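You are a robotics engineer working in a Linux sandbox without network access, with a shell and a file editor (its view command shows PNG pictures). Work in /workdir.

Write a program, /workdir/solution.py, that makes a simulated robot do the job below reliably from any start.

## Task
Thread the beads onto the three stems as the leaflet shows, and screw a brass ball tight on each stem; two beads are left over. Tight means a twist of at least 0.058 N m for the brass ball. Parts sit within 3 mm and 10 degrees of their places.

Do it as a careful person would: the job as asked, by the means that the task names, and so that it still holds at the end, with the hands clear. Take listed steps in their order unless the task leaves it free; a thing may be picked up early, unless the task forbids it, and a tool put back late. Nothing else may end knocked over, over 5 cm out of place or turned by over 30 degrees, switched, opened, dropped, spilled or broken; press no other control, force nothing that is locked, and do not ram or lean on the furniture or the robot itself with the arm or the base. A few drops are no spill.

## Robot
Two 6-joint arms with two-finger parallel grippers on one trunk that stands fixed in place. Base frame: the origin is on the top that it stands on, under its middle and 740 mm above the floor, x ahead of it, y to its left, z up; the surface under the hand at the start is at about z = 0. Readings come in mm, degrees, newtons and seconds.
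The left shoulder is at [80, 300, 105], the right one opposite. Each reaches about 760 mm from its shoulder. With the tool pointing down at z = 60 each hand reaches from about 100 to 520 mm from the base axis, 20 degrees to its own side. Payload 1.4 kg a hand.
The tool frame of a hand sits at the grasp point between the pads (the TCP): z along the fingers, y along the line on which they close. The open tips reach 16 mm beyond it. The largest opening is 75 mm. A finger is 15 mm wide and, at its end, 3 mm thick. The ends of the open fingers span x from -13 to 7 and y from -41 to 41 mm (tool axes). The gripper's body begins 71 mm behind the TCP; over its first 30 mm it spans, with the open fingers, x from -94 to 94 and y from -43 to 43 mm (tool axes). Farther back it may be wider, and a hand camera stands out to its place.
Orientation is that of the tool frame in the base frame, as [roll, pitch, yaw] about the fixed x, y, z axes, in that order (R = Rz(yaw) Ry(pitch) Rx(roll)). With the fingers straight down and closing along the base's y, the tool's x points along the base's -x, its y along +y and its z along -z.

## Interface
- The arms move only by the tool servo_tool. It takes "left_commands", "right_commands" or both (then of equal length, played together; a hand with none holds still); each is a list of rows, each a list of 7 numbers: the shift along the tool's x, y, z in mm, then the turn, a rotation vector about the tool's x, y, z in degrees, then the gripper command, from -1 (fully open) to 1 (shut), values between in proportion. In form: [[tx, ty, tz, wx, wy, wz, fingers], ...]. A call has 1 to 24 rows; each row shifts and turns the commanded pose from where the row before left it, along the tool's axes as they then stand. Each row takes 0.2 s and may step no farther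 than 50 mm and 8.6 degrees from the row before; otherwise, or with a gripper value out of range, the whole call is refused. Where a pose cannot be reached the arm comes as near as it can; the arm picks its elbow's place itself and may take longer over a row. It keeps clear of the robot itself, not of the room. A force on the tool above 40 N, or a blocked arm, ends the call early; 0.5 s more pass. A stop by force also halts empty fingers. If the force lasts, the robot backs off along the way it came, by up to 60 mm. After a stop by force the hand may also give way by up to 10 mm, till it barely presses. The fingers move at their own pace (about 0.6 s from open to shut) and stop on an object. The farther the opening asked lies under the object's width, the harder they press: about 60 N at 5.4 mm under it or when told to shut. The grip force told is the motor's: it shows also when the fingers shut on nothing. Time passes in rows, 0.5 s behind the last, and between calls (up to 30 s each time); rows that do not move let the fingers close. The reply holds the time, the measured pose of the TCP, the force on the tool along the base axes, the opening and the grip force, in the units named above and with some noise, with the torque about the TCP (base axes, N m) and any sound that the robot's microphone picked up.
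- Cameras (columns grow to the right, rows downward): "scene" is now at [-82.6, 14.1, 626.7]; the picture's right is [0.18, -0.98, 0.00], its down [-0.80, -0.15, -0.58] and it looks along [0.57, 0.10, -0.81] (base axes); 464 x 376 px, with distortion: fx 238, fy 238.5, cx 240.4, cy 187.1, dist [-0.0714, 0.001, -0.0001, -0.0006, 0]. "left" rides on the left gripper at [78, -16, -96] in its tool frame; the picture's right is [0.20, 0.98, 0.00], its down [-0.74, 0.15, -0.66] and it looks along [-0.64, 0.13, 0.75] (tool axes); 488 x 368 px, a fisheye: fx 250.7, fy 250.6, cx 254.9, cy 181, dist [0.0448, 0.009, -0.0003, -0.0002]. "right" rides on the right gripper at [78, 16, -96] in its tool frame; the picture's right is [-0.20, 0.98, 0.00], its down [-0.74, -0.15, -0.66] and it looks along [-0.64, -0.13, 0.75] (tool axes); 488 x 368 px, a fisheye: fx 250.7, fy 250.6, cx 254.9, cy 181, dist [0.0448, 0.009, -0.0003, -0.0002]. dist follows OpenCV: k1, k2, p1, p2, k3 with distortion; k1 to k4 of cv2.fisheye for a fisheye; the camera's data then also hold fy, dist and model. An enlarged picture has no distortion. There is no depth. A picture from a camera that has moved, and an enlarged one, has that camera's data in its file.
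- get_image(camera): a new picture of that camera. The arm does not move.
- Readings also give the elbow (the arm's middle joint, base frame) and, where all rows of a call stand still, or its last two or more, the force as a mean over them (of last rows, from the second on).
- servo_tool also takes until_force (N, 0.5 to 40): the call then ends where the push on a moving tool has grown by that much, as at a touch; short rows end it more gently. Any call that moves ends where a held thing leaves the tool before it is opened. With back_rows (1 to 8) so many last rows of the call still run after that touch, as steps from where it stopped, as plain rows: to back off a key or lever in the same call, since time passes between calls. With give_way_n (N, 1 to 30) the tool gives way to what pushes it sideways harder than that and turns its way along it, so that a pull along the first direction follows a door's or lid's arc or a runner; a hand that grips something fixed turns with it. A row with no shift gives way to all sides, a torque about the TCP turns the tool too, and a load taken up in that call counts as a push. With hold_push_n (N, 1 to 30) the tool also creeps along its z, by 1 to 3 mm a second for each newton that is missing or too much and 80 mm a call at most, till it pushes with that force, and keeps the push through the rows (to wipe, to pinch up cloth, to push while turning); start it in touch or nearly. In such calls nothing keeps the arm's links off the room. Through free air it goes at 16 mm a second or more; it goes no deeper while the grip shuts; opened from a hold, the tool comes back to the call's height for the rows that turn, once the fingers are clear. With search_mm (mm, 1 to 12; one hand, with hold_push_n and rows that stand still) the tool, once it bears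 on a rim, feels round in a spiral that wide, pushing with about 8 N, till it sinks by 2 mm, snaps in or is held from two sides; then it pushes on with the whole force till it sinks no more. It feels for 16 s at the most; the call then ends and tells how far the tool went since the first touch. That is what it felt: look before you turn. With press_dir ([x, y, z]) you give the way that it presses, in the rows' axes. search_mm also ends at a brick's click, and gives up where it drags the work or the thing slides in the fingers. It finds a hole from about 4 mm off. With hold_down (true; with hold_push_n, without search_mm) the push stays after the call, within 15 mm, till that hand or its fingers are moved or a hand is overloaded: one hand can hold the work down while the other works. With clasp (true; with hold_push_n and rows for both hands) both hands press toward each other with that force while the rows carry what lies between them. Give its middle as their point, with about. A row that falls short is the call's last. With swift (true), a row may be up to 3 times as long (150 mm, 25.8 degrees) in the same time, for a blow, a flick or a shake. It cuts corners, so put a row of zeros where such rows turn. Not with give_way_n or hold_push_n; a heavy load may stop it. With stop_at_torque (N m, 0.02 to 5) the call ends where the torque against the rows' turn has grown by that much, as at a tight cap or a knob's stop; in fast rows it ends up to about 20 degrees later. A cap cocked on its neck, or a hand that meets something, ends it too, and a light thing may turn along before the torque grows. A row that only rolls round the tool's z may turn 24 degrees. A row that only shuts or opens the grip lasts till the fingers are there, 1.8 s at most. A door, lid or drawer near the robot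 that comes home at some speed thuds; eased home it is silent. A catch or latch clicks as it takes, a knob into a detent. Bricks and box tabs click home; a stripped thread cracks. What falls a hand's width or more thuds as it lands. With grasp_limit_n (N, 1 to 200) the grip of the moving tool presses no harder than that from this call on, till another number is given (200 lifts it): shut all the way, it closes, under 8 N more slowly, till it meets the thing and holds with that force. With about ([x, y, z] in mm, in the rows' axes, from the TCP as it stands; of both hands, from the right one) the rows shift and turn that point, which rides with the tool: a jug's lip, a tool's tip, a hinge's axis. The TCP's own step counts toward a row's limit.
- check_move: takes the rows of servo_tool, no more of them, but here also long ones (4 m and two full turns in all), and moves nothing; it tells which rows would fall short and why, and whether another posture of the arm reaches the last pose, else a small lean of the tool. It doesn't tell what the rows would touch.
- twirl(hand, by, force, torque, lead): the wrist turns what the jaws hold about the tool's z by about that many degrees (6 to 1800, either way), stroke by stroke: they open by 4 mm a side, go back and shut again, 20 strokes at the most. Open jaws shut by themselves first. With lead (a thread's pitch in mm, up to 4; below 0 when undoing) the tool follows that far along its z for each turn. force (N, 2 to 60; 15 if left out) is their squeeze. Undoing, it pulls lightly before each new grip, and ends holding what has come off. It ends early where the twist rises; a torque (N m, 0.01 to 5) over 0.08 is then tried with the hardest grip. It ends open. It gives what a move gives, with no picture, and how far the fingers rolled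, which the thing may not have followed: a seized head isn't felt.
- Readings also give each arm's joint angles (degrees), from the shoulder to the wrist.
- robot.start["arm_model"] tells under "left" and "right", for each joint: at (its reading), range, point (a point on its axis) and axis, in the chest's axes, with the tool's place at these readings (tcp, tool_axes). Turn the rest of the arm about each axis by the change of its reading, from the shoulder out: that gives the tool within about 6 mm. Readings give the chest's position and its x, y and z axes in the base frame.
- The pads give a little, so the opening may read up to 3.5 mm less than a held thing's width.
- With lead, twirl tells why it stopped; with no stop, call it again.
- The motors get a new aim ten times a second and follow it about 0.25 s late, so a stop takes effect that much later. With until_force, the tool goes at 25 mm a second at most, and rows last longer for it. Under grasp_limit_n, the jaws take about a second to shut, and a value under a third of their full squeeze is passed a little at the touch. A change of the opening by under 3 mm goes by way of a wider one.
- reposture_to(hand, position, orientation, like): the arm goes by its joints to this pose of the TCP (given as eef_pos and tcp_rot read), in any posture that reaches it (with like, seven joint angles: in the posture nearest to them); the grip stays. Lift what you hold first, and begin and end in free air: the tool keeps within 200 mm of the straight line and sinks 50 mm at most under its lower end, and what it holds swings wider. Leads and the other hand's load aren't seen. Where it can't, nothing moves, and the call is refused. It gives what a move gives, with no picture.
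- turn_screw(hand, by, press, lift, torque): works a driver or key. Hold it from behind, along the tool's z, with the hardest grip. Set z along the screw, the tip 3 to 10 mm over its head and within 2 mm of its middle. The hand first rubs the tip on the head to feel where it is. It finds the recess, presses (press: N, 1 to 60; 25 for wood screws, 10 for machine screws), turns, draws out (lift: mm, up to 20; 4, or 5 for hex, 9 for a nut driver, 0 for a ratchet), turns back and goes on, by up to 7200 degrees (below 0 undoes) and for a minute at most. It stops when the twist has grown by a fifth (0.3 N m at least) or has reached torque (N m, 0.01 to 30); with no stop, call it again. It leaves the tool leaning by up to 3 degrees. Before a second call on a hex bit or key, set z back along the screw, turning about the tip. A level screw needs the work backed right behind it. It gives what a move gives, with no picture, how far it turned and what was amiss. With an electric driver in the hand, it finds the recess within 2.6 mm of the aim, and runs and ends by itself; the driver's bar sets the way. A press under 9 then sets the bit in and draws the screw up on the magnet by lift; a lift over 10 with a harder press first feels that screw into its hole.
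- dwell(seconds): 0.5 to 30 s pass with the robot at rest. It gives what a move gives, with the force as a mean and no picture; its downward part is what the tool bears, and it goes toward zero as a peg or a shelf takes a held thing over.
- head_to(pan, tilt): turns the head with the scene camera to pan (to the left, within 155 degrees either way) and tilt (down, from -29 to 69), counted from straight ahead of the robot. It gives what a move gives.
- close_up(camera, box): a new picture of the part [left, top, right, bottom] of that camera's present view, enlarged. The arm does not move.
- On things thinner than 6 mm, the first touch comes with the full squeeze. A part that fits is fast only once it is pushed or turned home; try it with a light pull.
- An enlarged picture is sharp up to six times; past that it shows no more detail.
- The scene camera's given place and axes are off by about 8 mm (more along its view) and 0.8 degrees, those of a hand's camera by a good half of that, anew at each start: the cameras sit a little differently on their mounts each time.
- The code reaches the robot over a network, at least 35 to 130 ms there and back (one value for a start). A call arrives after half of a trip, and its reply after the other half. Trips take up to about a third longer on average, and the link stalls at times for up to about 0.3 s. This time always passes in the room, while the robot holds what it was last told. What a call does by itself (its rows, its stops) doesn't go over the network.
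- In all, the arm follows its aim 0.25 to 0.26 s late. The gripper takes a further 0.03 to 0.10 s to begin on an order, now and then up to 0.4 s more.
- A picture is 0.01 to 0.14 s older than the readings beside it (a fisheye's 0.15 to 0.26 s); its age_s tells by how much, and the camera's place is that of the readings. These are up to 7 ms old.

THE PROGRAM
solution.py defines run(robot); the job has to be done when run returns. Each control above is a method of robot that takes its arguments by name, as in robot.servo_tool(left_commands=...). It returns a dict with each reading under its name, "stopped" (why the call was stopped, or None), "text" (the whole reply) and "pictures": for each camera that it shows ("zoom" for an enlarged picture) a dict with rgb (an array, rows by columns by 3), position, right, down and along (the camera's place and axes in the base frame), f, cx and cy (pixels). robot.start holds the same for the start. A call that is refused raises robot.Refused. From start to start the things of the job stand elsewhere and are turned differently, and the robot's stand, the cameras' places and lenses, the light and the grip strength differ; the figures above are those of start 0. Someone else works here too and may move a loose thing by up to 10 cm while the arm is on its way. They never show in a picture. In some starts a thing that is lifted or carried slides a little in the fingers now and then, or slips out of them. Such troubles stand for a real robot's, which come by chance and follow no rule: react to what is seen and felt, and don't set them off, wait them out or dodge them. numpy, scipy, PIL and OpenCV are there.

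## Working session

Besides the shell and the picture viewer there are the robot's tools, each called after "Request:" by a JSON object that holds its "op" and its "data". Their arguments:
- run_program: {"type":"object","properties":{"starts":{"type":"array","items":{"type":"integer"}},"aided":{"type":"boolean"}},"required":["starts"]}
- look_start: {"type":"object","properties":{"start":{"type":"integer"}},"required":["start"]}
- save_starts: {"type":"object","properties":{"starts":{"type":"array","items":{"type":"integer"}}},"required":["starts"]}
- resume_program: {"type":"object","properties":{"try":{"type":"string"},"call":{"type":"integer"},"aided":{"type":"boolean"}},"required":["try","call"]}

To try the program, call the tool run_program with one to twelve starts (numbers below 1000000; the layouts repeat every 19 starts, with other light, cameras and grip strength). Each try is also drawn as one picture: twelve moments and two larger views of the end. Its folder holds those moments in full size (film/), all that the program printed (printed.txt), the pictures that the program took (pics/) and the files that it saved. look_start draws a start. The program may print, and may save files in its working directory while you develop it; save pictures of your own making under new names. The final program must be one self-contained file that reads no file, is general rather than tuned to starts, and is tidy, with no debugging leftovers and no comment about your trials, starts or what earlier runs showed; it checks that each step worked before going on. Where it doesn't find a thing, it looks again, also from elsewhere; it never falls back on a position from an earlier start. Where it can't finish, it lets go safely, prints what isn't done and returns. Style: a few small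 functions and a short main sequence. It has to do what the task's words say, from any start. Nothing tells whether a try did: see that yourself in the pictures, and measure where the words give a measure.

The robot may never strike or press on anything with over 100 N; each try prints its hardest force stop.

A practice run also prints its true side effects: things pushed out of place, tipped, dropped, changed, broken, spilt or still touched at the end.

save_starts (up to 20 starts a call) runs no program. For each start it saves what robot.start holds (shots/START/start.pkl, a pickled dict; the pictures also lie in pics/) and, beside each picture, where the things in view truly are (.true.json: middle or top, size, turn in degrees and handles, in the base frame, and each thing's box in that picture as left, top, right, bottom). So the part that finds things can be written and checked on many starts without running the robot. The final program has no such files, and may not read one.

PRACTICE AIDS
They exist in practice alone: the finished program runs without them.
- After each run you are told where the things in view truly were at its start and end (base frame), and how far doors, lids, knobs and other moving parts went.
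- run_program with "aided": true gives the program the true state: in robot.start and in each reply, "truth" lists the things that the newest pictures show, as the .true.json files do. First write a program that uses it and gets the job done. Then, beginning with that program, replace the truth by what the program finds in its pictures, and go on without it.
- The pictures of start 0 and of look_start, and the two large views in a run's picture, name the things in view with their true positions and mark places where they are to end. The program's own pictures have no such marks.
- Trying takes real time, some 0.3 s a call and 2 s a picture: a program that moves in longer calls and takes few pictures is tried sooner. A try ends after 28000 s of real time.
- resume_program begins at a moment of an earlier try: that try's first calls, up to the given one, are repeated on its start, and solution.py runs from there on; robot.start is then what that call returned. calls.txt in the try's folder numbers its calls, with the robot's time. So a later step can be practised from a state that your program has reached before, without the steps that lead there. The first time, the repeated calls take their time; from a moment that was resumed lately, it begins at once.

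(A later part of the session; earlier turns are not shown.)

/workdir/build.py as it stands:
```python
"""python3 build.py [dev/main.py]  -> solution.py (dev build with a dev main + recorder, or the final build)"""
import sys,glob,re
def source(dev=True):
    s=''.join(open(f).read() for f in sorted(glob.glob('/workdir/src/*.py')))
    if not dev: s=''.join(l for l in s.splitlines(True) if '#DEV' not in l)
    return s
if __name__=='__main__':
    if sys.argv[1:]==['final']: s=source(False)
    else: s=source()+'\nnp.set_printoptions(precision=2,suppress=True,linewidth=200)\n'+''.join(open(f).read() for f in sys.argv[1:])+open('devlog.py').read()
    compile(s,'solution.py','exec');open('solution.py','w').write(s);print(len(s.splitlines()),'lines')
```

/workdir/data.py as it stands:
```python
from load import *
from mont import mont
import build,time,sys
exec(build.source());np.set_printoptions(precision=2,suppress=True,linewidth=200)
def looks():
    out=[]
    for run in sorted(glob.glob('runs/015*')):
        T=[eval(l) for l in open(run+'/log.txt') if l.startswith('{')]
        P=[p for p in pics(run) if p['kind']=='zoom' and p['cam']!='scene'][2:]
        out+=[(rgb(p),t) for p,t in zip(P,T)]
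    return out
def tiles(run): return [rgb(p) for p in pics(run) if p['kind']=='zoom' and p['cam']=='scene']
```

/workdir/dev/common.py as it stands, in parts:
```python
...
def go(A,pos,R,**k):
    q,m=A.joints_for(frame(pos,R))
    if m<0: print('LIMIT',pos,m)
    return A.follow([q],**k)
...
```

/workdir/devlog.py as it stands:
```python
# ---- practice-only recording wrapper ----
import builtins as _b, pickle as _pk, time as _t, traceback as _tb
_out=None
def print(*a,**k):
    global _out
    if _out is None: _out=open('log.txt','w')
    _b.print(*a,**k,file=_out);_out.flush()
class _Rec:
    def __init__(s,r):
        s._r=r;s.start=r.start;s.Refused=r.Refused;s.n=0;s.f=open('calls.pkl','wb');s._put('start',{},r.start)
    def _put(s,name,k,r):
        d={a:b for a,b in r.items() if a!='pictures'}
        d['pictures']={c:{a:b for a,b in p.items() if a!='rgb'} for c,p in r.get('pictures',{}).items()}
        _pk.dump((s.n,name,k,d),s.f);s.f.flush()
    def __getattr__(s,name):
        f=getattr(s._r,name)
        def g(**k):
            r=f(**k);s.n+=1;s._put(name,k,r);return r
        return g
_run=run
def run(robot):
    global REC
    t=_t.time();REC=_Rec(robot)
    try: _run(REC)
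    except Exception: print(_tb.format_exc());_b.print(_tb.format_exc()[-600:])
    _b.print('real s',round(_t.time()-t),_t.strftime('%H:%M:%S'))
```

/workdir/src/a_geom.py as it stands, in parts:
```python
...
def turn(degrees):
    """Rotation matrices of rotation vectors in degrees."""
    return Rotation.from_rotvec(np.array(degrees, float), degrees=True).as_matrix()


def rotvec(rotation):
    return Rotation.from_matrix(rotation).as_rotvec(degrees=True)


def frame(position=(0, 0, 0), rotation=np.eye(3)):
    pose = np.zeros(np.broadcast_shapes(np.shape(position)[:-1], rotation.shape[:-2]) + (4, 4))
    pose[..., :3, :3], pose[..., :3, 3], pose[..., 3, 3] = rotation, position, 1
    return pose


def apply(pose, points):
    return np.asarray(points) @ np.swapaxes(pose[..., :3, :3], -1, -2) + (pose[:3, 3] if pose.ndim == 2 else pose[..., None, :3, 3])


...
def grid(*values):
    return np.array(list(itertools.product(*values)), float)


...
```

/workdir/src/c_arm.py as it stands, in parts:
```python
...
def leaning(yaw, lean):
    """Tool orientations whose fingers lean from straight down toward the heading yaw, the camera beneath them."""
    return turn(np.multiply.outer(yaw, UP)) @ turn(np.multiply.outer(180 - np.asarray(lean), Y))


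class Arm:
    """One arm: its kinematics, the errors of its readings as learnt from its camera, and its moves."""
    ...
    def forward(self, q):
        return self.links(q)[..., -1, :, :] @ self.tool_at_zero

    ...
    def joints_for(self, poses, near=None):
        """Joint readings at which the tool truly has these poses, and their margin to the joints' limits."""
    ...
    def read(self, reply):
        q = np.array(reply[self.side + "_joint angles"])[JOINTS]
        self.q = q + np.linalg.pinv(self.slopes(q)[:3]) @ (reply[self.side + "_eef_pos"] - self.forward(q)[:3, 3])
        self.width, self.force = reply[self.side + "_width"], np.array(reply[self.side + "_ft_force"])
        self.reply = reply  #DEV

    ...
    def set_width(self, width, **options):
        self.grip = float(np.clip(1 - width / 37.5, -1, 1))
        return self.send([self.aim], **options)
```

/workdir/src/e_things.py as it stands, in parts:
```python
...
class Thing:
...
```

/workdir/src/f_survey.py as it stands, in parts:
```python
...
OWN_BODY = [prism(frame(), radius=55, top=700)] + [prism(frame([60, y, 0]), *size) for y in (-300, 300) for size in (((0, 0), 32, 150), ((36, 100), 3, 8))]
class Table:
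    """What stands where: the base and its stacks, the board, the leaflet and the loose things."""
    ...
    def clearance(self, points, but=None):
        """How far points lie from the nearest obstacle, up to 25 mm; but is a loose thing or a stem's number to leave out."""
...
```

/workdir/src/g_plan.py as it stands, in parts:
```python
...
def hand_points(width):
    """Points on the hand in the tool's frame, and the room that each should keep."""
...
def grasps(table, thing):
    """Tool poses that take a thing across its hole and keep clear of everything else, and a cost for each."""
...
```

```bash
cd /workdir && cat > t_near.py <<'EOF'
exec(open('t_plan.py').read().split("if __name__")[0])
G=grid(range(-180,180,10),range(-60,61,5),range(-45,46,15))
RR=leaning(G[:,0],G[:,1])@turn(G[:,2,None]*X)
tb=Table(frame([265,5,0]),frame([470,5,0]));OWN_BODY[:]=[]
for c in ((140,276),(119,230),(158,267),(176,309),(140,234),(133,218)):
    T=frame(np.r_[c,8.8]-RR@[2,0,12],RR);P=apply(T,hand_points(33)[0]);ok=(P[...,2].min(1)>1)&(P[:,-150:,2].min(1)>12)&(tb.clearance(P).min(1)>0.5)
    d=np.where(P[...,2]<170,norm(P[...,:2]-[60,300],axis=-1),999).min(1)
    for A in arms:
        I=np.flatnonzero(ok&(d>45));best=np.full(len(I),-99.);Q=np.zeros((len(I),6))
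        for seed in (None,[0,45,140,40,90,0],[0,45,140,40,90,90],[0,45,140,40,90,-90]):
            if seed is not None:
                w=T[I,:3,3]-100*T[I,:3,2]-A.points[0];seed=np.array(seed,float)+np.outer(np.degrees(np.arctan2(w[:,1],w[:,0])),np.eye(6)[0])
            q,m=A.joints_for(T[I],seed);Q[m>best]=q[m>best];best=np.maximum(best,m)
            if seed is None: m0=m
        print(c,A.side,(best>3).sum(),(m0>3).sum())
        for roll in (0,15,30):
            J=[j for j in np.argsort(-d[I]) if best[j]>3 and abs(G[I[j],2])==roll][:2]
            for j in J: print('     ',G[I[j]],'d',d[I[j]].round(),'m',best[j].round(),m0[j].round(),Q[j].round())
EOF
python3 t_near.py
```

```text
(140, 276) left 0 0
(140, 276) right 1 1
      [130.  40.   0.] d 50.0 m 38.0 38.0 [ 76.  59.  44.  50.  59. -47.]
(119, 230) left 18 18
      [-60. -35.   0.] d 63.0 m 20.0 20.0 [ 56.  15. 132.  68.  92.  -3.]
      [-70. -35.   0.] d 59.0 m 20.0 20.0 [ 62.  14. 132.  68.  95.  -7.]
(119, 230) right 26 26
      [130.  40.   0.] d 71.0 m 51.0 51.0 [ 77.  44.  73.  37.  59. -46.]
      [140.  40.   0.] d 70.0 m 40.0 40.0 [ 76.  49.  63.  48.  55. -58.]
(158, 267) left 0 0
(158, 267) right 0 0
(176, 309) left 134 134
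      [ 60. -40.   0.] d 72.0 m 20.0 20.0 [-36.  19. 131.  68.  75.  19.]
      [ 90. -40.   0.] d 71.0 m 26.0 26.0 [-54.  11. 141.  62.  68.  29.]
(176, 309) right 6 6
      [100.  40.   0.] d 70.0 m 42.0 42.0 [ 76.  60.  44.  38.  75. -19.]
      [110.  40.   0.] d 70.0 m 32.0 32.0 [ 75.  65.  34.  47.  68. -28.]
(140, 234) left 41 41
      [-120.  -35.    0.] d 59.0 m 25.0 25.0 [ 87.   5. 143.  63. 108. -28.]
      [-120.  -40.    0.] d 59.0 m 24.0 24.0 [ 88.  11. 141.  64. 110. -25.]
(140, 234) right 40 40
      [140.  40.   0.] d 84.0 m 35.0 35.0 [ 74.  52.  57.  53.  54. -60.]
      [130.  40.   0.] d 82.0 m 48.0 48.0 [ 74.  46.  68.  40.  58. -48.]
(133, 218) left 115 115
      [-80. -35.   0.] d 67.0 m 19.0 19.0 [ 66.  16. 129.  69.  98. -11.]
      [-100.  -40.    0.] d 67.0 m 20.0 20.0 [ 78.  19. 131.  68. 104. -17.]
(133, 218) right 65 65
      [130.  40.   0.] d 90.0 m 51.0 51.0 [ 75.  42.  75.  37.  58. -48.]
      [140.  40.   0.] d 89.0 m 40.0 40.0 [ 74.  47.  66.  48.  54. -60.]
```

```bash
cd /workdir && cat > dev/e6.py <<'EOF'
import pickle,re
def rows_to(A,qs):
    P=A.forward(np.array([A.aim,*qs]));S=inv(P[:-1])@P[1:]
    return np.c_[S[:,:3,3],rotvec(S[:,:3,:3]),np.full(len(S),A.grip)].tolist()
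def run(robot):
    global LEANS,YAWS
    LEANS,YAWS=np.arange(-50,46,5),np.arange(-180,180,10);OWN_BODY[:]=OWN_BODY[:1]
    arms=[Arm(robot,s) for s in('left','right')];out=[];L,R=arms
    for A,s in zip(arms,(1,-1)):
        go(A,[330,s*320,200],leaning(0,25));go(A,[195,s*534,220],leaning(s*60,20))
    def test(A,tag):
      for c,B in (((140,276),(265,5)),((119,230),(265,-45)),((158,267),(315,55)),((140,234),(265,-45))):
        tb=Table(frame([*B,0]),frame([570,5,0]));th=Thing(('red','round'),frame([*c,8.8]));tb.sightings=[[th]]
        T,cost=grasps(tb,th);Q,m=A.joints_for(T);P=apply(T,hand_points(35)[0]);d=np.where(P[...,2]<170,norm(P[...,:2]-[60,300],axis=-1),999).min(1)
        idx=[i for i in np.argsort(-d) if m[i]>3][:40];res=[]
        for i in idx:
            t=robot.check_move(**{A.side+'_commands':rows_to(A,np.linspace(A.q,Q[i],9)[1:])})['text']
            ok='every row' in t or '8' not in t.split('(')[0];out.append((tag,A.side,c,Q[i],ok,t))
            res.append(f"({np.degrees(np.arctan2(-T[i][0,1],T[i][1,1])):.0f},{np.degrees(np.arctan2(-T[i][2,0],-T[i][2,2])):.0f},d{d[i]:.0f})"+('OK' if ok else '-'))
        print(tag,A.side,c,len(idx),sum('OK' in r for r in res),' '.join(res[:6]),'|',' '.join([r for r in res if 'OK' in r][-3:]))
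    go(L,[300,250,200],leaning(-10,10));L.set_width(35);test(L,'own')
    go(L,[195,534,220],leaning(60,20));go(R,[260,0,230],leaning(70,25));R.set_width(35);test(R,'parked')
    go(L,[130,640,250],leaning(80,25));print(L.q);test(R,'out')
    pickle.dump(out,open('checks.pkl','wb'))
EOF
python3 build.py dev/common.py dev/e6.py
```

```text
930 lines
```

Request:
{"op": "run_program", "data": {"starts": [18], "aided": true}}

```text
start 18: the program ran to its end; ended at 83 s after 442 calls; force stops 0; side effects: none; picture: runs/017_start18/film.png
truly, at the start (base frame, mm): orange disc bead middle [179.0, 219.0, 18.0], turned -167.0 degrees; teal round bead middle [205.0, -130.0, 21.0], turned -90.0 degrees; yellow barrel bead middle [399.0, -268.0, 25.0], turned -117.0 degrees; white round bead middle [429.0, -199.0, 21.0], turned -111.0 degrees; red double-cone bead middle [258.0, 140.0, 22.0], turned -90.0 degrees; blue barrel bead middle [258.0, -130.0, 25.0], turned -90.0 degrees; white cube bead middle [285.0, 279.0, 20.0], turned 38.0 degrees; red round bead middle [140.0, 276.0, 9.0], turned 125.0 degrees; teal barrel bead middle [205.0, -185.0, 25.0], turned -90.0 degrees; yellow double-cone bead middle [311.0, 195.0, 22.0], turned -90.0 degrees; teal disc bead middle [258.0, -240.0, 18.0], turned -90.0 degrees; blue cube bead middle [234.0, 246.0, 20.0], turned 5.0 degrees; yellow round bead middle [258.0, -185.0, 21.0], turned -90.0 degrees; white disc bead middle [350.0, -109.0, 18.0], turned -93.0 degrees; orange round bead middle [345.0, 262.0, 21.0], turned -90.0 degrees; brass ball middle [422.0, -78.0, 25.0], turned -136.0 degrees
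truly, at the end (base frame, mm): orange disc bead middle [179.0, 219.0, 18.0], turned -167.0 degrees; teal round bead middle [205.0, -130.0, 21.0], turned -90.0 degrees; yellow barrel bead middle [399.0, -268.0, 25.0], turned -117.0 degrees; white round bead middle [429.0, -199.0, 21.0], turned -111.0 degrees; red double-cone bead middle [258.0, 140.0, 22.0], turned -90.0 degrees; blue barrel bead middle [258.0, -130.0, 25.0], turned -90.0 degrees; white cube bead middle [285.0, 279.0, 20.0], turned 38.0 degrees; red round bead middle [140.0, 276.0, 9.0], turned 125.0 degrees; teal barrel bead middle [205.0, -185.0, 25.0], turned -90.0 degrees; yellow double-cone bead middle [311.0, 195.0, 22.0], turned -90.0 degrees; teal disc bead middle [258.0, -240.0, 18.0], turned -90.0 degrees; blue cube bead middle [234.0, 246.0, 20.0], turned 5.0 degrees; yellow round bead middle [258.0, -185.0, 21.0], turned -90.0 degrees; white disc bead middle [350.0, -109.0, 18.0], turned -93.0 degrees; orange round bead middle [345.0, 262.0, 21.0], turned -90.0 degrees; brass ball middle [422.0, -78.0, 25.0], turned -136.0 degrees
real s 169 07:07:37
```

```bash
cd /workdir && cat runs/017_start18/log.txt | cut -c1-400
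```

```text
own left (140, 276) 40 3 (-100,-35,d40)- (-100,-40,d40)- (-100,-30,d38)- (-90,-25,d37)- (-90,-30,d37)- (-110,-40,d37)- | (50,-20,d34)OK (40,-20,d27)OK (40,-15,d27)OK
own left (119, 230) 40 11 (-90,-40,d52)- (-60,-30,d49)- (-80,-35,d48)- (-100,-40,d47)- (30,-30,d47)OK (-130,-30,d46)- | (10,-20,d36)OK (10,-15,d36)OK (-30,-25,d36)OK
own left (158, 267) 40 32 (-20,-30,d62)OK (-10,-30,d61)OK (-30,-30,d60)OK (-100,-40,d59)OK (-100,-35,d59)OK (-0,-30,d57)OK | (-0,-25,d48)OK (60,-20,d47)OK (40,-30,d47)OK
own left (140, 234) 40 10 (-120,-35,d59)- (-100,-40,d56)- (-120,-30,d55)- (-110,-30,d55)- (-110,-35,d55)- (-110,-20,d55)- | (20,-15,d46)OK (-100,-5,d46)OK (30,-10,d45)OK
parked right (140, 276) 27 0 (80,35,d40)- (80,40,d40)- (130,35,d38)- (80,30,d37)- (90,35,d37)- (90,30,d37)- | 
parked right (119, 230) 40 2 (130,35,d60)- (140,35,d59)- (120,35,d59)- (150,35,d55)- (110,35,d55)- (90,40,d52)- | (-40,-25,d39)OK (-30,-25,d36)OK
parked right (158, 267) 29 0 (80,40,d59)- (80,35,d59)- (90,40,d56)- (90,35,d55)- (90,30,d55)- (90,25,d55)- | 
parked right (140, 234) 40 13 (140,35,d72)OK (130,35,d71)OK (120,35,d66)OK (140,30,d62)OK (150,30,d60)- (130,30,d60)OK | (120,25,d46)OK (-40,-20,d42)OK (-30,-20,d41)OK
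[-78.68  10.02  64.75  80.54  90.79   1.4 ]
out right (140, 276) 27 0 (80,35,d40)- (80,40,d40)- (130,35,d38)- (80,30,d37)- (90,35,d37)- (90,30,d37)- | 
out right (119, 230) 40 2 (130,35,d60)- (140,35,d59)- (120,35,d59)- (150,35,d55)- (110,35,d55)- (90,40,d52)- | (-40,-25,d39)OK (-30,-25,d36)OK
out right (158, 267) 29 11 (80,40,d59)OK (80,35,d59)OK (90,40,d56)OK (90,35,d55)- (90,30,d55)- (90,25,d55)- | (60,35,d38)OK (60,30,d37)OK (50,40,d32)OK
out right (140, 234) 40 17 (140,35,d72)OK (130,35,d71)OK (120,35,d66)OK (140,30,d62)OK (150,30,d60)OK (130,30,d60)OK | (90,30,d44)OK (-40,-20,d42)OK (-30,-20,d41)OK
```

```bash
cd /workdir; ls; wc -l src/*.py dev/*.py; cat build.py; cat src/a_geom.py src/b_track.py
```

```text
base.py
basefits.pkl
basefits2.pkl
build.py
data.py
dev
devlog.py
first.pkl
fitbase0.py
fitbase1.py
fitbase2.py
fits
kin.py
kinfit.py
lay.py
layouts.pkl
load.py
mont.py
pics
runs
shots
solution.py
src
start0
survey.pkl
t_big.py
t_cal.py
t_finger.py
t_ik.py
t_joint.py
t_mask.py
t_near.py
t_noise.py
t_plan.py
t_prof.py
t_rec.py
t_sur.py
t_x.py
v
   71 src/a_geom.py
  130 src/b_track.py
  130 src/c_arm.py
   76 src/d_see.py
  153 src/e_things.py
  160 src/f_survey.py
   97 src/g_plan.py
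   61 dev/common.py
   37 dev/e1.py
   49 dev/e2.py
   40 dev/e3.py
   34 dev/e4.py
   27 dev/e5.py
   24 dev/e6.py
  130 dev/e_things_old.py
 1219 total
"""python3 build.py [dev/main.py]  -> solution.py (dev build with a dev main + recorder, or the final build)"""
import sys,glob,re
def source(dev=True):
    s=''.join(open(f).read() for f in sorted(glob.glob('/workdir/src/*.py')))
    if not dev: s=''.join(l for l in s.splitlines(True) if '#DEV' not in l)
    return s
if __name__=='__main__':
    if sys.argv[1:]==['final']: s=source(False)
    else: s=source()+'\nnp.set_printoptions(precision=2,suppress=True,linewidth=200)\n'+''.join(open(f).read() for f in sys.argv[1:])+open('devlog.py').read()
    compile(s,'solution.py','exec');open('solution.py','w').write(s);print(len(s.splitlines()),'lines')
import itertools

import cv2
import numpy as np
from numpy.linalg import inv, norm
from scipy.optimize import linear_sum_assignment
from scipy.spatial.transform import Rotation

X, Y, UP = np.eye(3)


# ---------------------------------------------------------------- geometry

def unit(v):
    return v / np.maximum(norm(v, axis=-1, keepdims=True), 1e-9)


def turn(degrees):
    """Rotation matrices of rotation vectors in degrees."""
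    return Rotation.from_rotvec(np.array(degrees, float), degrees=True).as_matrix()


def rotvec(rotation):
    return Rotation.from_matrix(rotation).as_rotvec(degrees=True)


def frame(position=(0, 0, 0), rotation=np.eye(3)):
    pose = np.zeros(np.broadcast_shapes(np.shape(position)[:-1], rotation.shape[:-2]) + (4, 4))
    pose[..., :3, :3], pose[..., :3, 3], pose[..., 3, 3] = rotation, position, 1
    return pose


def apply(pose, points):
    return np.asarray(points) @ np.swapaxes(pose[..., :3, :3], -1, -2) + (pose[:3, 3] if pose.ndim == 2 else pose[..., None, :3, 3])


def shifted(pose, by):
    return frame(by) @ pose


def angle(a, b):
    return np.degrees(np.arccos(np.clip((unit(a) * unit(b)).sum(-1), -1, 1)))


def swing(a, b):
    """The shortest rotation that takes direction a to direction b."""
    return turn(unit(np.cross(a, b) + 1e-8 * X) * angle(a, b)[..., None])


def lathe(profile, n=48):
    """Points of a solid of revolution about z; profile holds (radius, z) pairs."""
    a = np.linspace(0, 2 * np.pi, n, endpoint=False)
    return np.vstack([np.c_[r * np.cos(a), r * np.sin(a), np.full(n, z)] for r, z in profile])


def arc(radius, height, start=-90, stop=90, n=25, centre=(0, 0)):
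    a = np.radians(np.linspace(start, stop, n))
    return np.c_[radius * np.cos(a), height * np.sin(a)] + centre


def grid(*values):
    return np.array(list(itertools.product(*values)), float)


def rounded(corners, radius):
    return (np.asarray(corners, float)[:, None] + lathe(arc(radius, radius, n=7), 12)).reshape(-1, 3)


def jacobian(function, x, step=1e-3):
    y = function(x)
    return np.column_stack([(function(x + step * e) - y) / step for e in np.eye(len(x))])

def camera_pose(picture):
    axes = np.column_stack([picture["right"], picture["down"], picture["along"]])
    return frame(picture["position"], Rotation.from_matrix(axes).as_matrix())


def project(picture, points):
    """Pixels of points that are given in the camera's frame."""
    x, y, z = np.moveaxis(np.asarray(points, float), -1, 0)
    side = np.maximum(np.hypot(x, y), 1e-9)
    if picture.get("model") == "fisheye":
        a = np.arctan2(side, z)
        scale = a * np.polyval([*picture["dist"][::-1], 1], a * a) / side
    else:
        z = np.maximum(z, 1)
        k1, k2 = picture.get("dist", (0, 0))[:2]
        scale = np.polyval([k2, k1, 1], np.minimum(side / z, 1.6) ** 2) / z
    return np.stack([picture["cx"] + picture["f"] * x * scale,
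                     picture["cy"] + picture.get("fy", picture["f"]) * y * scale], -1)


def sample(image, pixels):
    pixels = pixels.astype(np.float32)
    return cv2.remap(image, pixels[..., 0], pixels[..., 1], cv2.INTER_LINEAR, borderMode=cv2.BORDER_REPLICATE)


def log_colours(picture, blur=0.8):
    return cv2.GaussianBlur(np.log(picture["rgb"].astype(np.float32) + 12), (0, 0), blur)


def cover(picture, solids):
    """Mask of the pixels that these convex solids (points in the camera's frame) take up."""
    mask = np.zeros(picture["rgb"].shape[:2], np.uint8)
    for points in solids:
        cv2.fillConvexPoly(mask, cv2.convexHull(np.clip(project(picture, points), -9000, 9000).astype(np.int32)), 1)
    return mask


def outline(picture, points, pose, hidden, spacing):
    """Visible samples along a convex solid's silhouette: their places on it, pixels and outward normals."""
    pixels = project(picture, apply(pose, points))
    a = cv2.convexHull(pixels.astype(np.float32), returnPoints=False).ravel()
    b = np.roll(a, -1)
    sides = pixels[b] - pixels[a]
    lengths = np.linalg.norm(sides, axis=1)
    ends = np.cumsum(lengths)
    at = np.arange(spacing / 2, ends[-1], max(spacing, ends[-1] / 400))
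    k = np.searchsorted(ends, at)
    places = points[b[k]] + ((ends[k] - at) / lengths[k])[:, None] * (points[a[k]] - points[b[k]])
    pixels = project(picture, apply(pose, places))
    column, row = np.round(pixels).astype(int).T
    seen = (column > 2) & (row > 2) & (column < hidden.shape[1] - 3) & (row < hidden.shape[0] - 3)
    seen[seen] = hidden[row[seen], column[seen]] == 0
    return places[seen], pixels[seen], unit(sides[k] @ [[0, -1], [1, 0]])[seen]


def edge_strength(image, pixels, normals, offsets, step):
    """How clear an edge lies at these offsets along the normals; step(inside, outside) rates two colours."""
    def colours(shift):
        line = pixels[:, None] + normals[:, None] * (offsets + shift)[:, None]
        along = (normals @ [[0, 1], [-1, 0]])[:, None]
        return sum(sample(image, line + s * along) for s in (-2, 0, 2)) / 3
    return step(colours(-0.75), colours(0.75))


def darker(inside, outside):
    return np.maximum((outside - inside).mean(-1), 0)


def differs(inside, outside):
    return np.linalg.norm(outside - inside, axis=-1) * 0.6


def best_guess(strength, offsets, slopes, spread):
    """Annealed random search for the change of state that lays most samples on edges."""
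    rng = np.random.default_rng(0)
    mean, rows = np.zeros(len(spread)), np.arange(len(strength))
    for _ in range(8):
        guesses = rng.multivariate_normal(mean, spread, 500, method="eigh")
        moves = guesses @ slopes.T
        width = max(0.25 * np.median(moves.std(0)) / (offsets[1] - offsets[0]), 0.5)
        soft = cv2.GaussianBlur(strength, (0, 1), width)
        scores = soft[rows, np.clip(np.searchsorted(offsets, moves), 0, len(offsets) - 1)].sum(1)
        best = guesses[np.argsort(-scores)[:40]]
        mean, spread = best.mean(0), 0.8 * np.cov(best.T) + 0.2 * spread
    return mean


def track(picture, solids, place, state, spread, reaches, spacing=5):
    """Fit a state so that the silhouettes of solids lie on the picture's edges.

    solids holds (points, step) pairs; place(state) gives their poses in the camera's frame and
    hide(state) a mask for each. state and spread are the prior's mean and covariance.
    Returns the new state, its covariance and, for each solid, the share of its outline that was found.
    """
    image, start, stiffness = log_colours(picture), state, np.linalg.inv(spread)
    for reach in reaches:
        poses, masks = place(state, True)
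        lines = [outline(picture, s[0], p, m, spacing) for s, p, m in zip(solids, poses, masks)]
        owner = np.concatenate([np.full(len(line[0]), i) for i, line in enumerate(lines)])
        if len(owner) < 10:
            return start, spread, np.zeros(len(solids))
        pixels, normals = (np.vstack([line[k] for line in lines]) for k in (1, 2))
        offsets = np.arange(-reach, reach + 0.01, 0.25 if reach < 10 else 0.5)
        strength = np.vstack([edge_strength(image, *line[1:], offsets, s[1]) for s, line in zip(solids, lines) if len(line[0])])

        def moves(x):
            now = np.vstack([project(picture, apply(p, line[0])) for p, line in zip(place(x, False), lines)])
            return ((now - pixels) * normals).sum(1)
        slopes = jacobian(moves, state)
        if reach > 4:
            limit = np.linalg.inv(stiffness + slopes.T @ slopes / len(slopes) * (3 / reach) ** 2)
            state = state + best_guess(np.float32(strength / (strength + 0.08)), offsets, slopes, limit)
            continue
        peak = np.clip(strength.argmax(1), 1, len(offsets) - 2)
        before, top, after = (strength[np.arange(len(peak)), peak + k] for k in (-1, 0, 1))
        found = offsets[peak] + 0.125 * np.clip((after - before) / np.maximum(2 * top - before - after, 1e-6), -1, 1)
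        trust = (top >= np.maximum(before, after)) * np.minimum(top / 0.06, 1) ** 2
        change = np.zeros(len(state))
        for _ in range(6):
            misfit = found - slopes @ change
            weights = trust / (1 + (misfit / (0.25 * reach)) ** 2)
            information = stiffness + slopes.T * weights @ slopes
            change = np.linalg.solve(information, slopes.T @ (weights * found) - stiffness @ (state - start))
        state = state + change
    good = (np.abs(misfit) < 1.2) * (trust > 0.1)
    if DEBUG is not None: DEBUG[:] = [pixels + normals * (slopes @ change)[:, None], good]  #DEV
    return state, np.linalg.inv(information), np.array([good[owner == i].mean() if (owner == i).any() else 0 for i in range(len(solids))])
DEBUG = []  #DEV
```

```bash
cd /workdir; cat src/c_arm.py src/d_see.py
```

```text
# ---------------------------------------------------------------- arms

BAND = np.array([0.33, 0.72, 1.0, 0.9, 0.75, 0.72])  # degrees by which friction makes each joint trail its aim
JOINTS = [0, 1, 3, 4, 5, 6]
OFFSETS, PLAY, FOOT, MOUNT_SHIFT, MOUNT_TURN = slice(0, 6), slice(6, 12), slice(12, 15), slice(15, 18), slice(18, 21)
ERROR_SIGMAS = np.r_[[2.0] * 6, [0.15] * 6, 8, 8, 1.5, [4.0] * 3, [0.5] * 3]


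def leaning(yaw, lean):
    """Tool orientations whose fingers lean from straight down toward the heading yaw, the camera beneath them."""
    return turn(np.multiply.outer(yaw, UP)) @ turn(np.multiply.outer(180 - np.asarray(lean), Y))


class Arm:
    """One arm: its kinematics, the errors of its readings as learnt from its camera, and its moves."""

    def __init__(self, robot, side):
        self.robot, self.side = robot, side
        model, chest = robot.start["arm_model"][side], np.array(robot.start["chest position"])
        self.zero, self.limits, axes, points = (np.array(model[k], float)[JOINTS] for k in ("at", "range", "axis", "point"))
        self.axes, self.points = unit(axes), points + chest
        self.twists = np.zeros((6, 4, 4))
        self.twists[:, :3, :3] = np.cross(np.eye(3), self.axes[:, None])
        self.twists[:, :3, 3] = np.cross(self.points, self.axes)
        self.tool_at_zero = frame(model["tcp"] + chest, turn(rotvec(np.transpose(model["tool_axes"]))))
        self.read(robot.start)
        self.aim, self.bias, self.grip = self.q, np.zeros(6), -1.0
        self.lens = robot.start["pictures"][side]
        self.nominal_mount = inv(self.forward(self.q)) @ camera_pose(self.lens)
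        self.errors, self.spread = np.zeros(len(ERROR_SIGMAS)), np.diag(ERROR_SIGMAS ** 2)

    def links(self, q):
        a = np.radians(q - self.zero)[..., None, None]
        steps = np.eye(4) + np.sin(a) * self.twists + (1 - np.cos(a)) * (self.twists @ self.twists)
        return np.stack(list(itertools.accumulate(np.moveaxis(steps, -3, 0), np.matmul)), -3)

    def forward(self, q):
        return self.links(q)[..., -1, :, :] @ self.tool_at_zero

    def slopes(self, q):
        """The tool's shift in mm and turn in degrees for one degree of each joint."""
        links = self.links(q)
        axes = (links[..., :3, :3] @ self.axes[:, :, None])[..., 0]
        points = (links[..., :3, :3] @ self.points[:, :, None])[..., 0] + links[..., :3, 3]
        arms = (links[..., -1:, :, :] @ self.tool_at_zero)[..., :3, 3] - points
        return np.swapaxes(np.concatenate([np.radians(np.cross(axes, arms)), axes], -1), -1, -2)

    def inverse(self, poses, q, rounds=20):
        """Joints near q for tool poses, and whether they reach them."""
        weights = np.r_[1, 1, 1, 3, 3, 3]
        for _ in range(rounds):
            now, slopes = self.forward(q), self.slopes(q) * weights[:, None]
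            miss = weights * np.concatenate([(poses - now)[..., :3, 3], rotvec((poses @ inv(now))[..., :3, :3])], -1)
            across = np.swapaxes(slopes, -1, -2)
            step = np.linalg.solve(across @ slopes + 0.01 * np.eye(6), across @ miss[..., None])[..., 0]
            q = q + step / np.maximum(np.abs(step).max(-1, keepdims=True) / 25, 1)
            if np.abs(miss).max() < 0.01:
                break
        return q, np.abs(miss).max(-1) < 0.1

    def tool(self, q=None, errors=None):
        """Where the tool truly is, as far as the errors are known."""
        q, errors = self.q if q is None else q, self.errors if errors is None else errors
        return shifted(self.forward(q + errors[OFFSETS] + errors[PLAY]), errors[FOOT])

    def mount(self, errors=None):
        errors = self.errors if errors is None else errors
        return self.nominal_mount @ frame(errors[MOUNT_SHIFT], turn(errors[MOUNT_TURN]))

    def camera(self, errors=None):
        return self.tool(errors=errors) @ self.mount(errors)

    def joints_for(self, poses, near=None):
        """Joint readings at which the tool truly has these poses, and their margin to the joints' limits."""
        offsets = self.errors[OFFSETS] + self.errors[PLAY]
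        if near is None:
            way = poses[..., :3, 3] - 100 * poses[..., :3, 2] - self.points[0]
            near = np.array([0, 25, 75, 50, 90, 0]) + np.multiply.outer(np.degrees(np.arctan2(way[..., 1], way[..., 0])) * self.axes[0, 2], np.eye(6)[0])
        q, reached = self.inverse(shifted(poses, -self.errors[FOOT]), near + offsets)
        q = q - offsets
        return q, np.where(reached, np.minimum(q - self.limits[:, 0], self.limits[:, 1] - q).min(-1), -99)

    def limbs(self):
        """Convex solids around the upper arm, the forearm and the hand."""
        joints = [apply(link, point) for link, point in zip(self.links(self.q), self.points)] + [self.tool()[:3, 3]]
        return [rounded(joints[first:last], radius) for first, last, radius in ((0, 2, 50), (1, 3, 50), (2, 4, 55), (3, 7, 75))]

    def read(self, reply):
        q = np.array(reply[self.side + "_joint angles"])[JOINTS]
        self.q = q + np.linalg.pinv(self.slopes(q)[:3]) @ (reply[self.side + "_eef_pos"] - self.forward(q)[:3, 3])
        self.width, self.force = reply[self.side + "_width"], np.array(reply[self.side + "_ft_force"])
        self.reply = reply  #DEV

    def send(self, aims, **options):
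        """Play one row for each set of joint aims; returns why the robot stopped early, if it did."""
        poses = self.forward(np.array([self.aim, *aims]))
        steps = inv(poses[:-1]) @ poses[1:]
        rows = np.c_[steps[:, :3, 3], rotvec(steps[:, :3, :3]), np.full(len(steps), self.grip)].tolist()
        for first in range(0, len(rows), 24):
            reply = self.robot.servo_tool(**{self.side + "_commands": rows[first:first + 24]}, **options)
            self.read(reply)
            if reply["stopped"]:
                self.aim = self.q
                return reply["stopped"]
        self.aim = aims[-1]

    def follow(self, waypoints, pace=40, rest=1, **options):
        """Go through joint waypoints at pace mm a row, each joint's aim leading by its friction band."""
        last, aims = self.q, []
        for goal in waypoints:
            fine = self.forward(np.linspace(last, goal, 21))
            steps = inv(fine[:-1]) @ fine[1:]
            rows = 20 * max(norm(steps[:, :3, 3], axis=1).max() / pace, norm(rotvec(steps[:, :3, :3]), axis=1).max() / 7)
            lead = BAND * np.clip((goal - last) / 0.15, -1, 1)
            aims += list(np.linspace(last, goal, int(rows) + 2)[1:] + lead - self.bias)
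            last = goal
        return self.send(self.within_steps(aims + aims[-1:] * rest), **options)

    def within_steps(self, aims):
        """The same aims, with one put between any two that lie too far apart for a row."""
        poses = self.forward(np.array([self.aim, *aims]))
        steps = inv(poses[:-1]) @ poses[1:]
        parts = np.maximum(norm(steps[:, :3, 3], axis=1) / 48, norm(rotvec(steps[:, :3, :3]), axis=1) / 8.3).astype(int) + 1
        return [q for a, b, n in zip([self.aim, *aims], aims, parts) for q in np.linspace(a, b, n + 1)[1:]]

    def set_width(self, width, **options):
        self.grip = float(np.clip(1 - width / 37.5, -1, 1))
        return self.send([self.aim], **options)


# ---------------------------------------------------------------- what the cameras look for

STEM_TIPS = np.array([[0, 56, 133.5], [0, 0, 146], [0, -56, 116.5]])  # left, middle, right; in the base's frame
BOARD_TOP, BASE_TOP = 12, 36
SLAB = rounded(grid((-35.1, 35.1), (-87.6, 87.6), (BOARD_TOP + 2.4, BASE_TOP - 2.4)), 2.4)
RODS = [lathe([(1.9, BASE_TOP), (1.9, z - 1.5), (0.6, z)], 16) + [x, y, 0] for x, y, z in STEM_TIPS]


def fingertips(width):
    """The last 26 mm of both fingers, in the tool's frame."""
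    corners = [(7, 0.2, 16), (7, 3.1, 16), (-4.2, 0.2, 16), (-4.2, 3.8, 16), (7, 0.2, 0), (-19.3, 0.2, 0),
               (7, 0.7, -10), (7, 7.8, -10), (-28.8, 0.7, -10), (-28.8, 8.5, -10)]
    return [(np.array(corners) + width / 2 * Y) * [1, side, 1] for side in (-1, 1)]


def finger_roots(width):
    corners = np.vstack([grid((9, -32), (-2, 9), [-7]), grid((9, -95), (-2, 30), [-70])])
    return [(corners + width / 2 * Y) * [1, side, 1] for side in (-1, 1)]


def close_up(robot, camera, lens, points):
    """An enlarged picture of points that are given in the camera's frame."""
    pixels = project(lens, points)
    size = lens["rgb"].shape[1::-1]
    low, high = np.clip(pixels.min(0), 0, np.subtract(size, 30)), np.clip(pixels.max(0), 30, size)
    return robot.close_up(camera=camera, box=[int(v) for v in (*low, *high)])["pictures"]["zoom"]


def hand_picture(arm, points, margin):
    """An enlarged picture of points in the room."""
    return close_up(arm.robot, arm.side, arm.lens, apply(inv(arm.camera()), rounded(points, margin)))


def finger_mask(arm, picture, tips=True):
    solids = finger_roots(arm.width) + (fingertips(arm.width) if tips else [])
    return cv2.dilate(cover(picture, [apply(inv(arm.mount()), s) for s in solids]), np.ones((7, 7)))


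def calibrate_mount(arm):
    """Learn how the hand's camera sits on the gripper from the fingertips' outlines."""
    picture = hand_picture(arm, apply(arm.tool(), grid([0], (-arm.width / 2, arm.width / 2), [8])), 14)

    def place(errors, masks):
        poses = [inv(arm.mount(errors))] * 2
        return (poses, [cover(picture, [apply(poses[0], s) for s in finger_roots(arm.width)])] * 2) if masks else poses
    errors, spread, found = track(picture, [(s, darker) for s in fingertips(arm.width)], place, arm.errors, arm.spread, (70, 25, 8, 3, 2))
    show(picture, "mount", found, errors[15:])  #DEV
    if found.min() > 0.5:
        spread[MOUNT_SHIFT, MOUNT_SHIFT] += 0.4 ** 2 * np.eye(3)
        arm.errors, arm.spread = errors, spread
    return found.min() > 0.5


def calibrate_on_base(arm, base, reaches=(20, 8, 3, 2), hiding=()):
    """Learn the errors of the arm's readings from the outline of the base and its stems."""
    picture = hand_picture(arm, apply(base, np.vstack([SLAB[::84], STEM_TIPS])), 10 + reaches[0] / 2)
    hidden = finger_mask(arm, picture) | cover(picture, [apply(inv(arm.camera()), points) for points in hiding])
    errors, spread = arm.errors.copy(), arm.spread.copy()
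    errors[PLAY] = spread[PLAY] = spread[:, PLAY] = 0
    spread[PLAY, PLAY] = np.diag(ERROR_SIGMAS[PLAY] ** 2)

    def place(errors, masks):
        poses = [inv(arm.camera(errors)) @ base] * 4
        return (poses, [hidden] * 4) if masks else poses
    errors, spread, found = track(picture, [(SLAB, darker)] + [(rod, differs) for rod in RODS], place, errors, spread, reaches)
    show(picture, "base", found, arm.tool(errors=errors)[:3, 3] - arm.tool()[:3, 3])  #DEV
    if found[0] > 0.6:
        arm.errors, arm.spread = errors, spread
    return found[0] > 0.6
SHOWN = []  #DEV
def show(picture, tag, *values):  #DEV
    import os; os.makedirs("fits", exist_ok=True); im = picture["rgb"][..., ::-1].copy()  #DEV
    for u, g in zip(*DEBUG): cv2.circle(im, tuple(np.round(u * 16).astype(int)), 12, (0, 255, 0) if g else (0, 0, 255), -1, cv2.LINE_AA, 4)  #DEV
    DEBUG.clear(); SHOWN.append(tag); cv2.imwrite(f"fits/{len(SHOWN):03d}_{tag.replace(' ', '_')}.jpg", im); print("   fit", len(SHOWN), tag, *values)  #DEV
```

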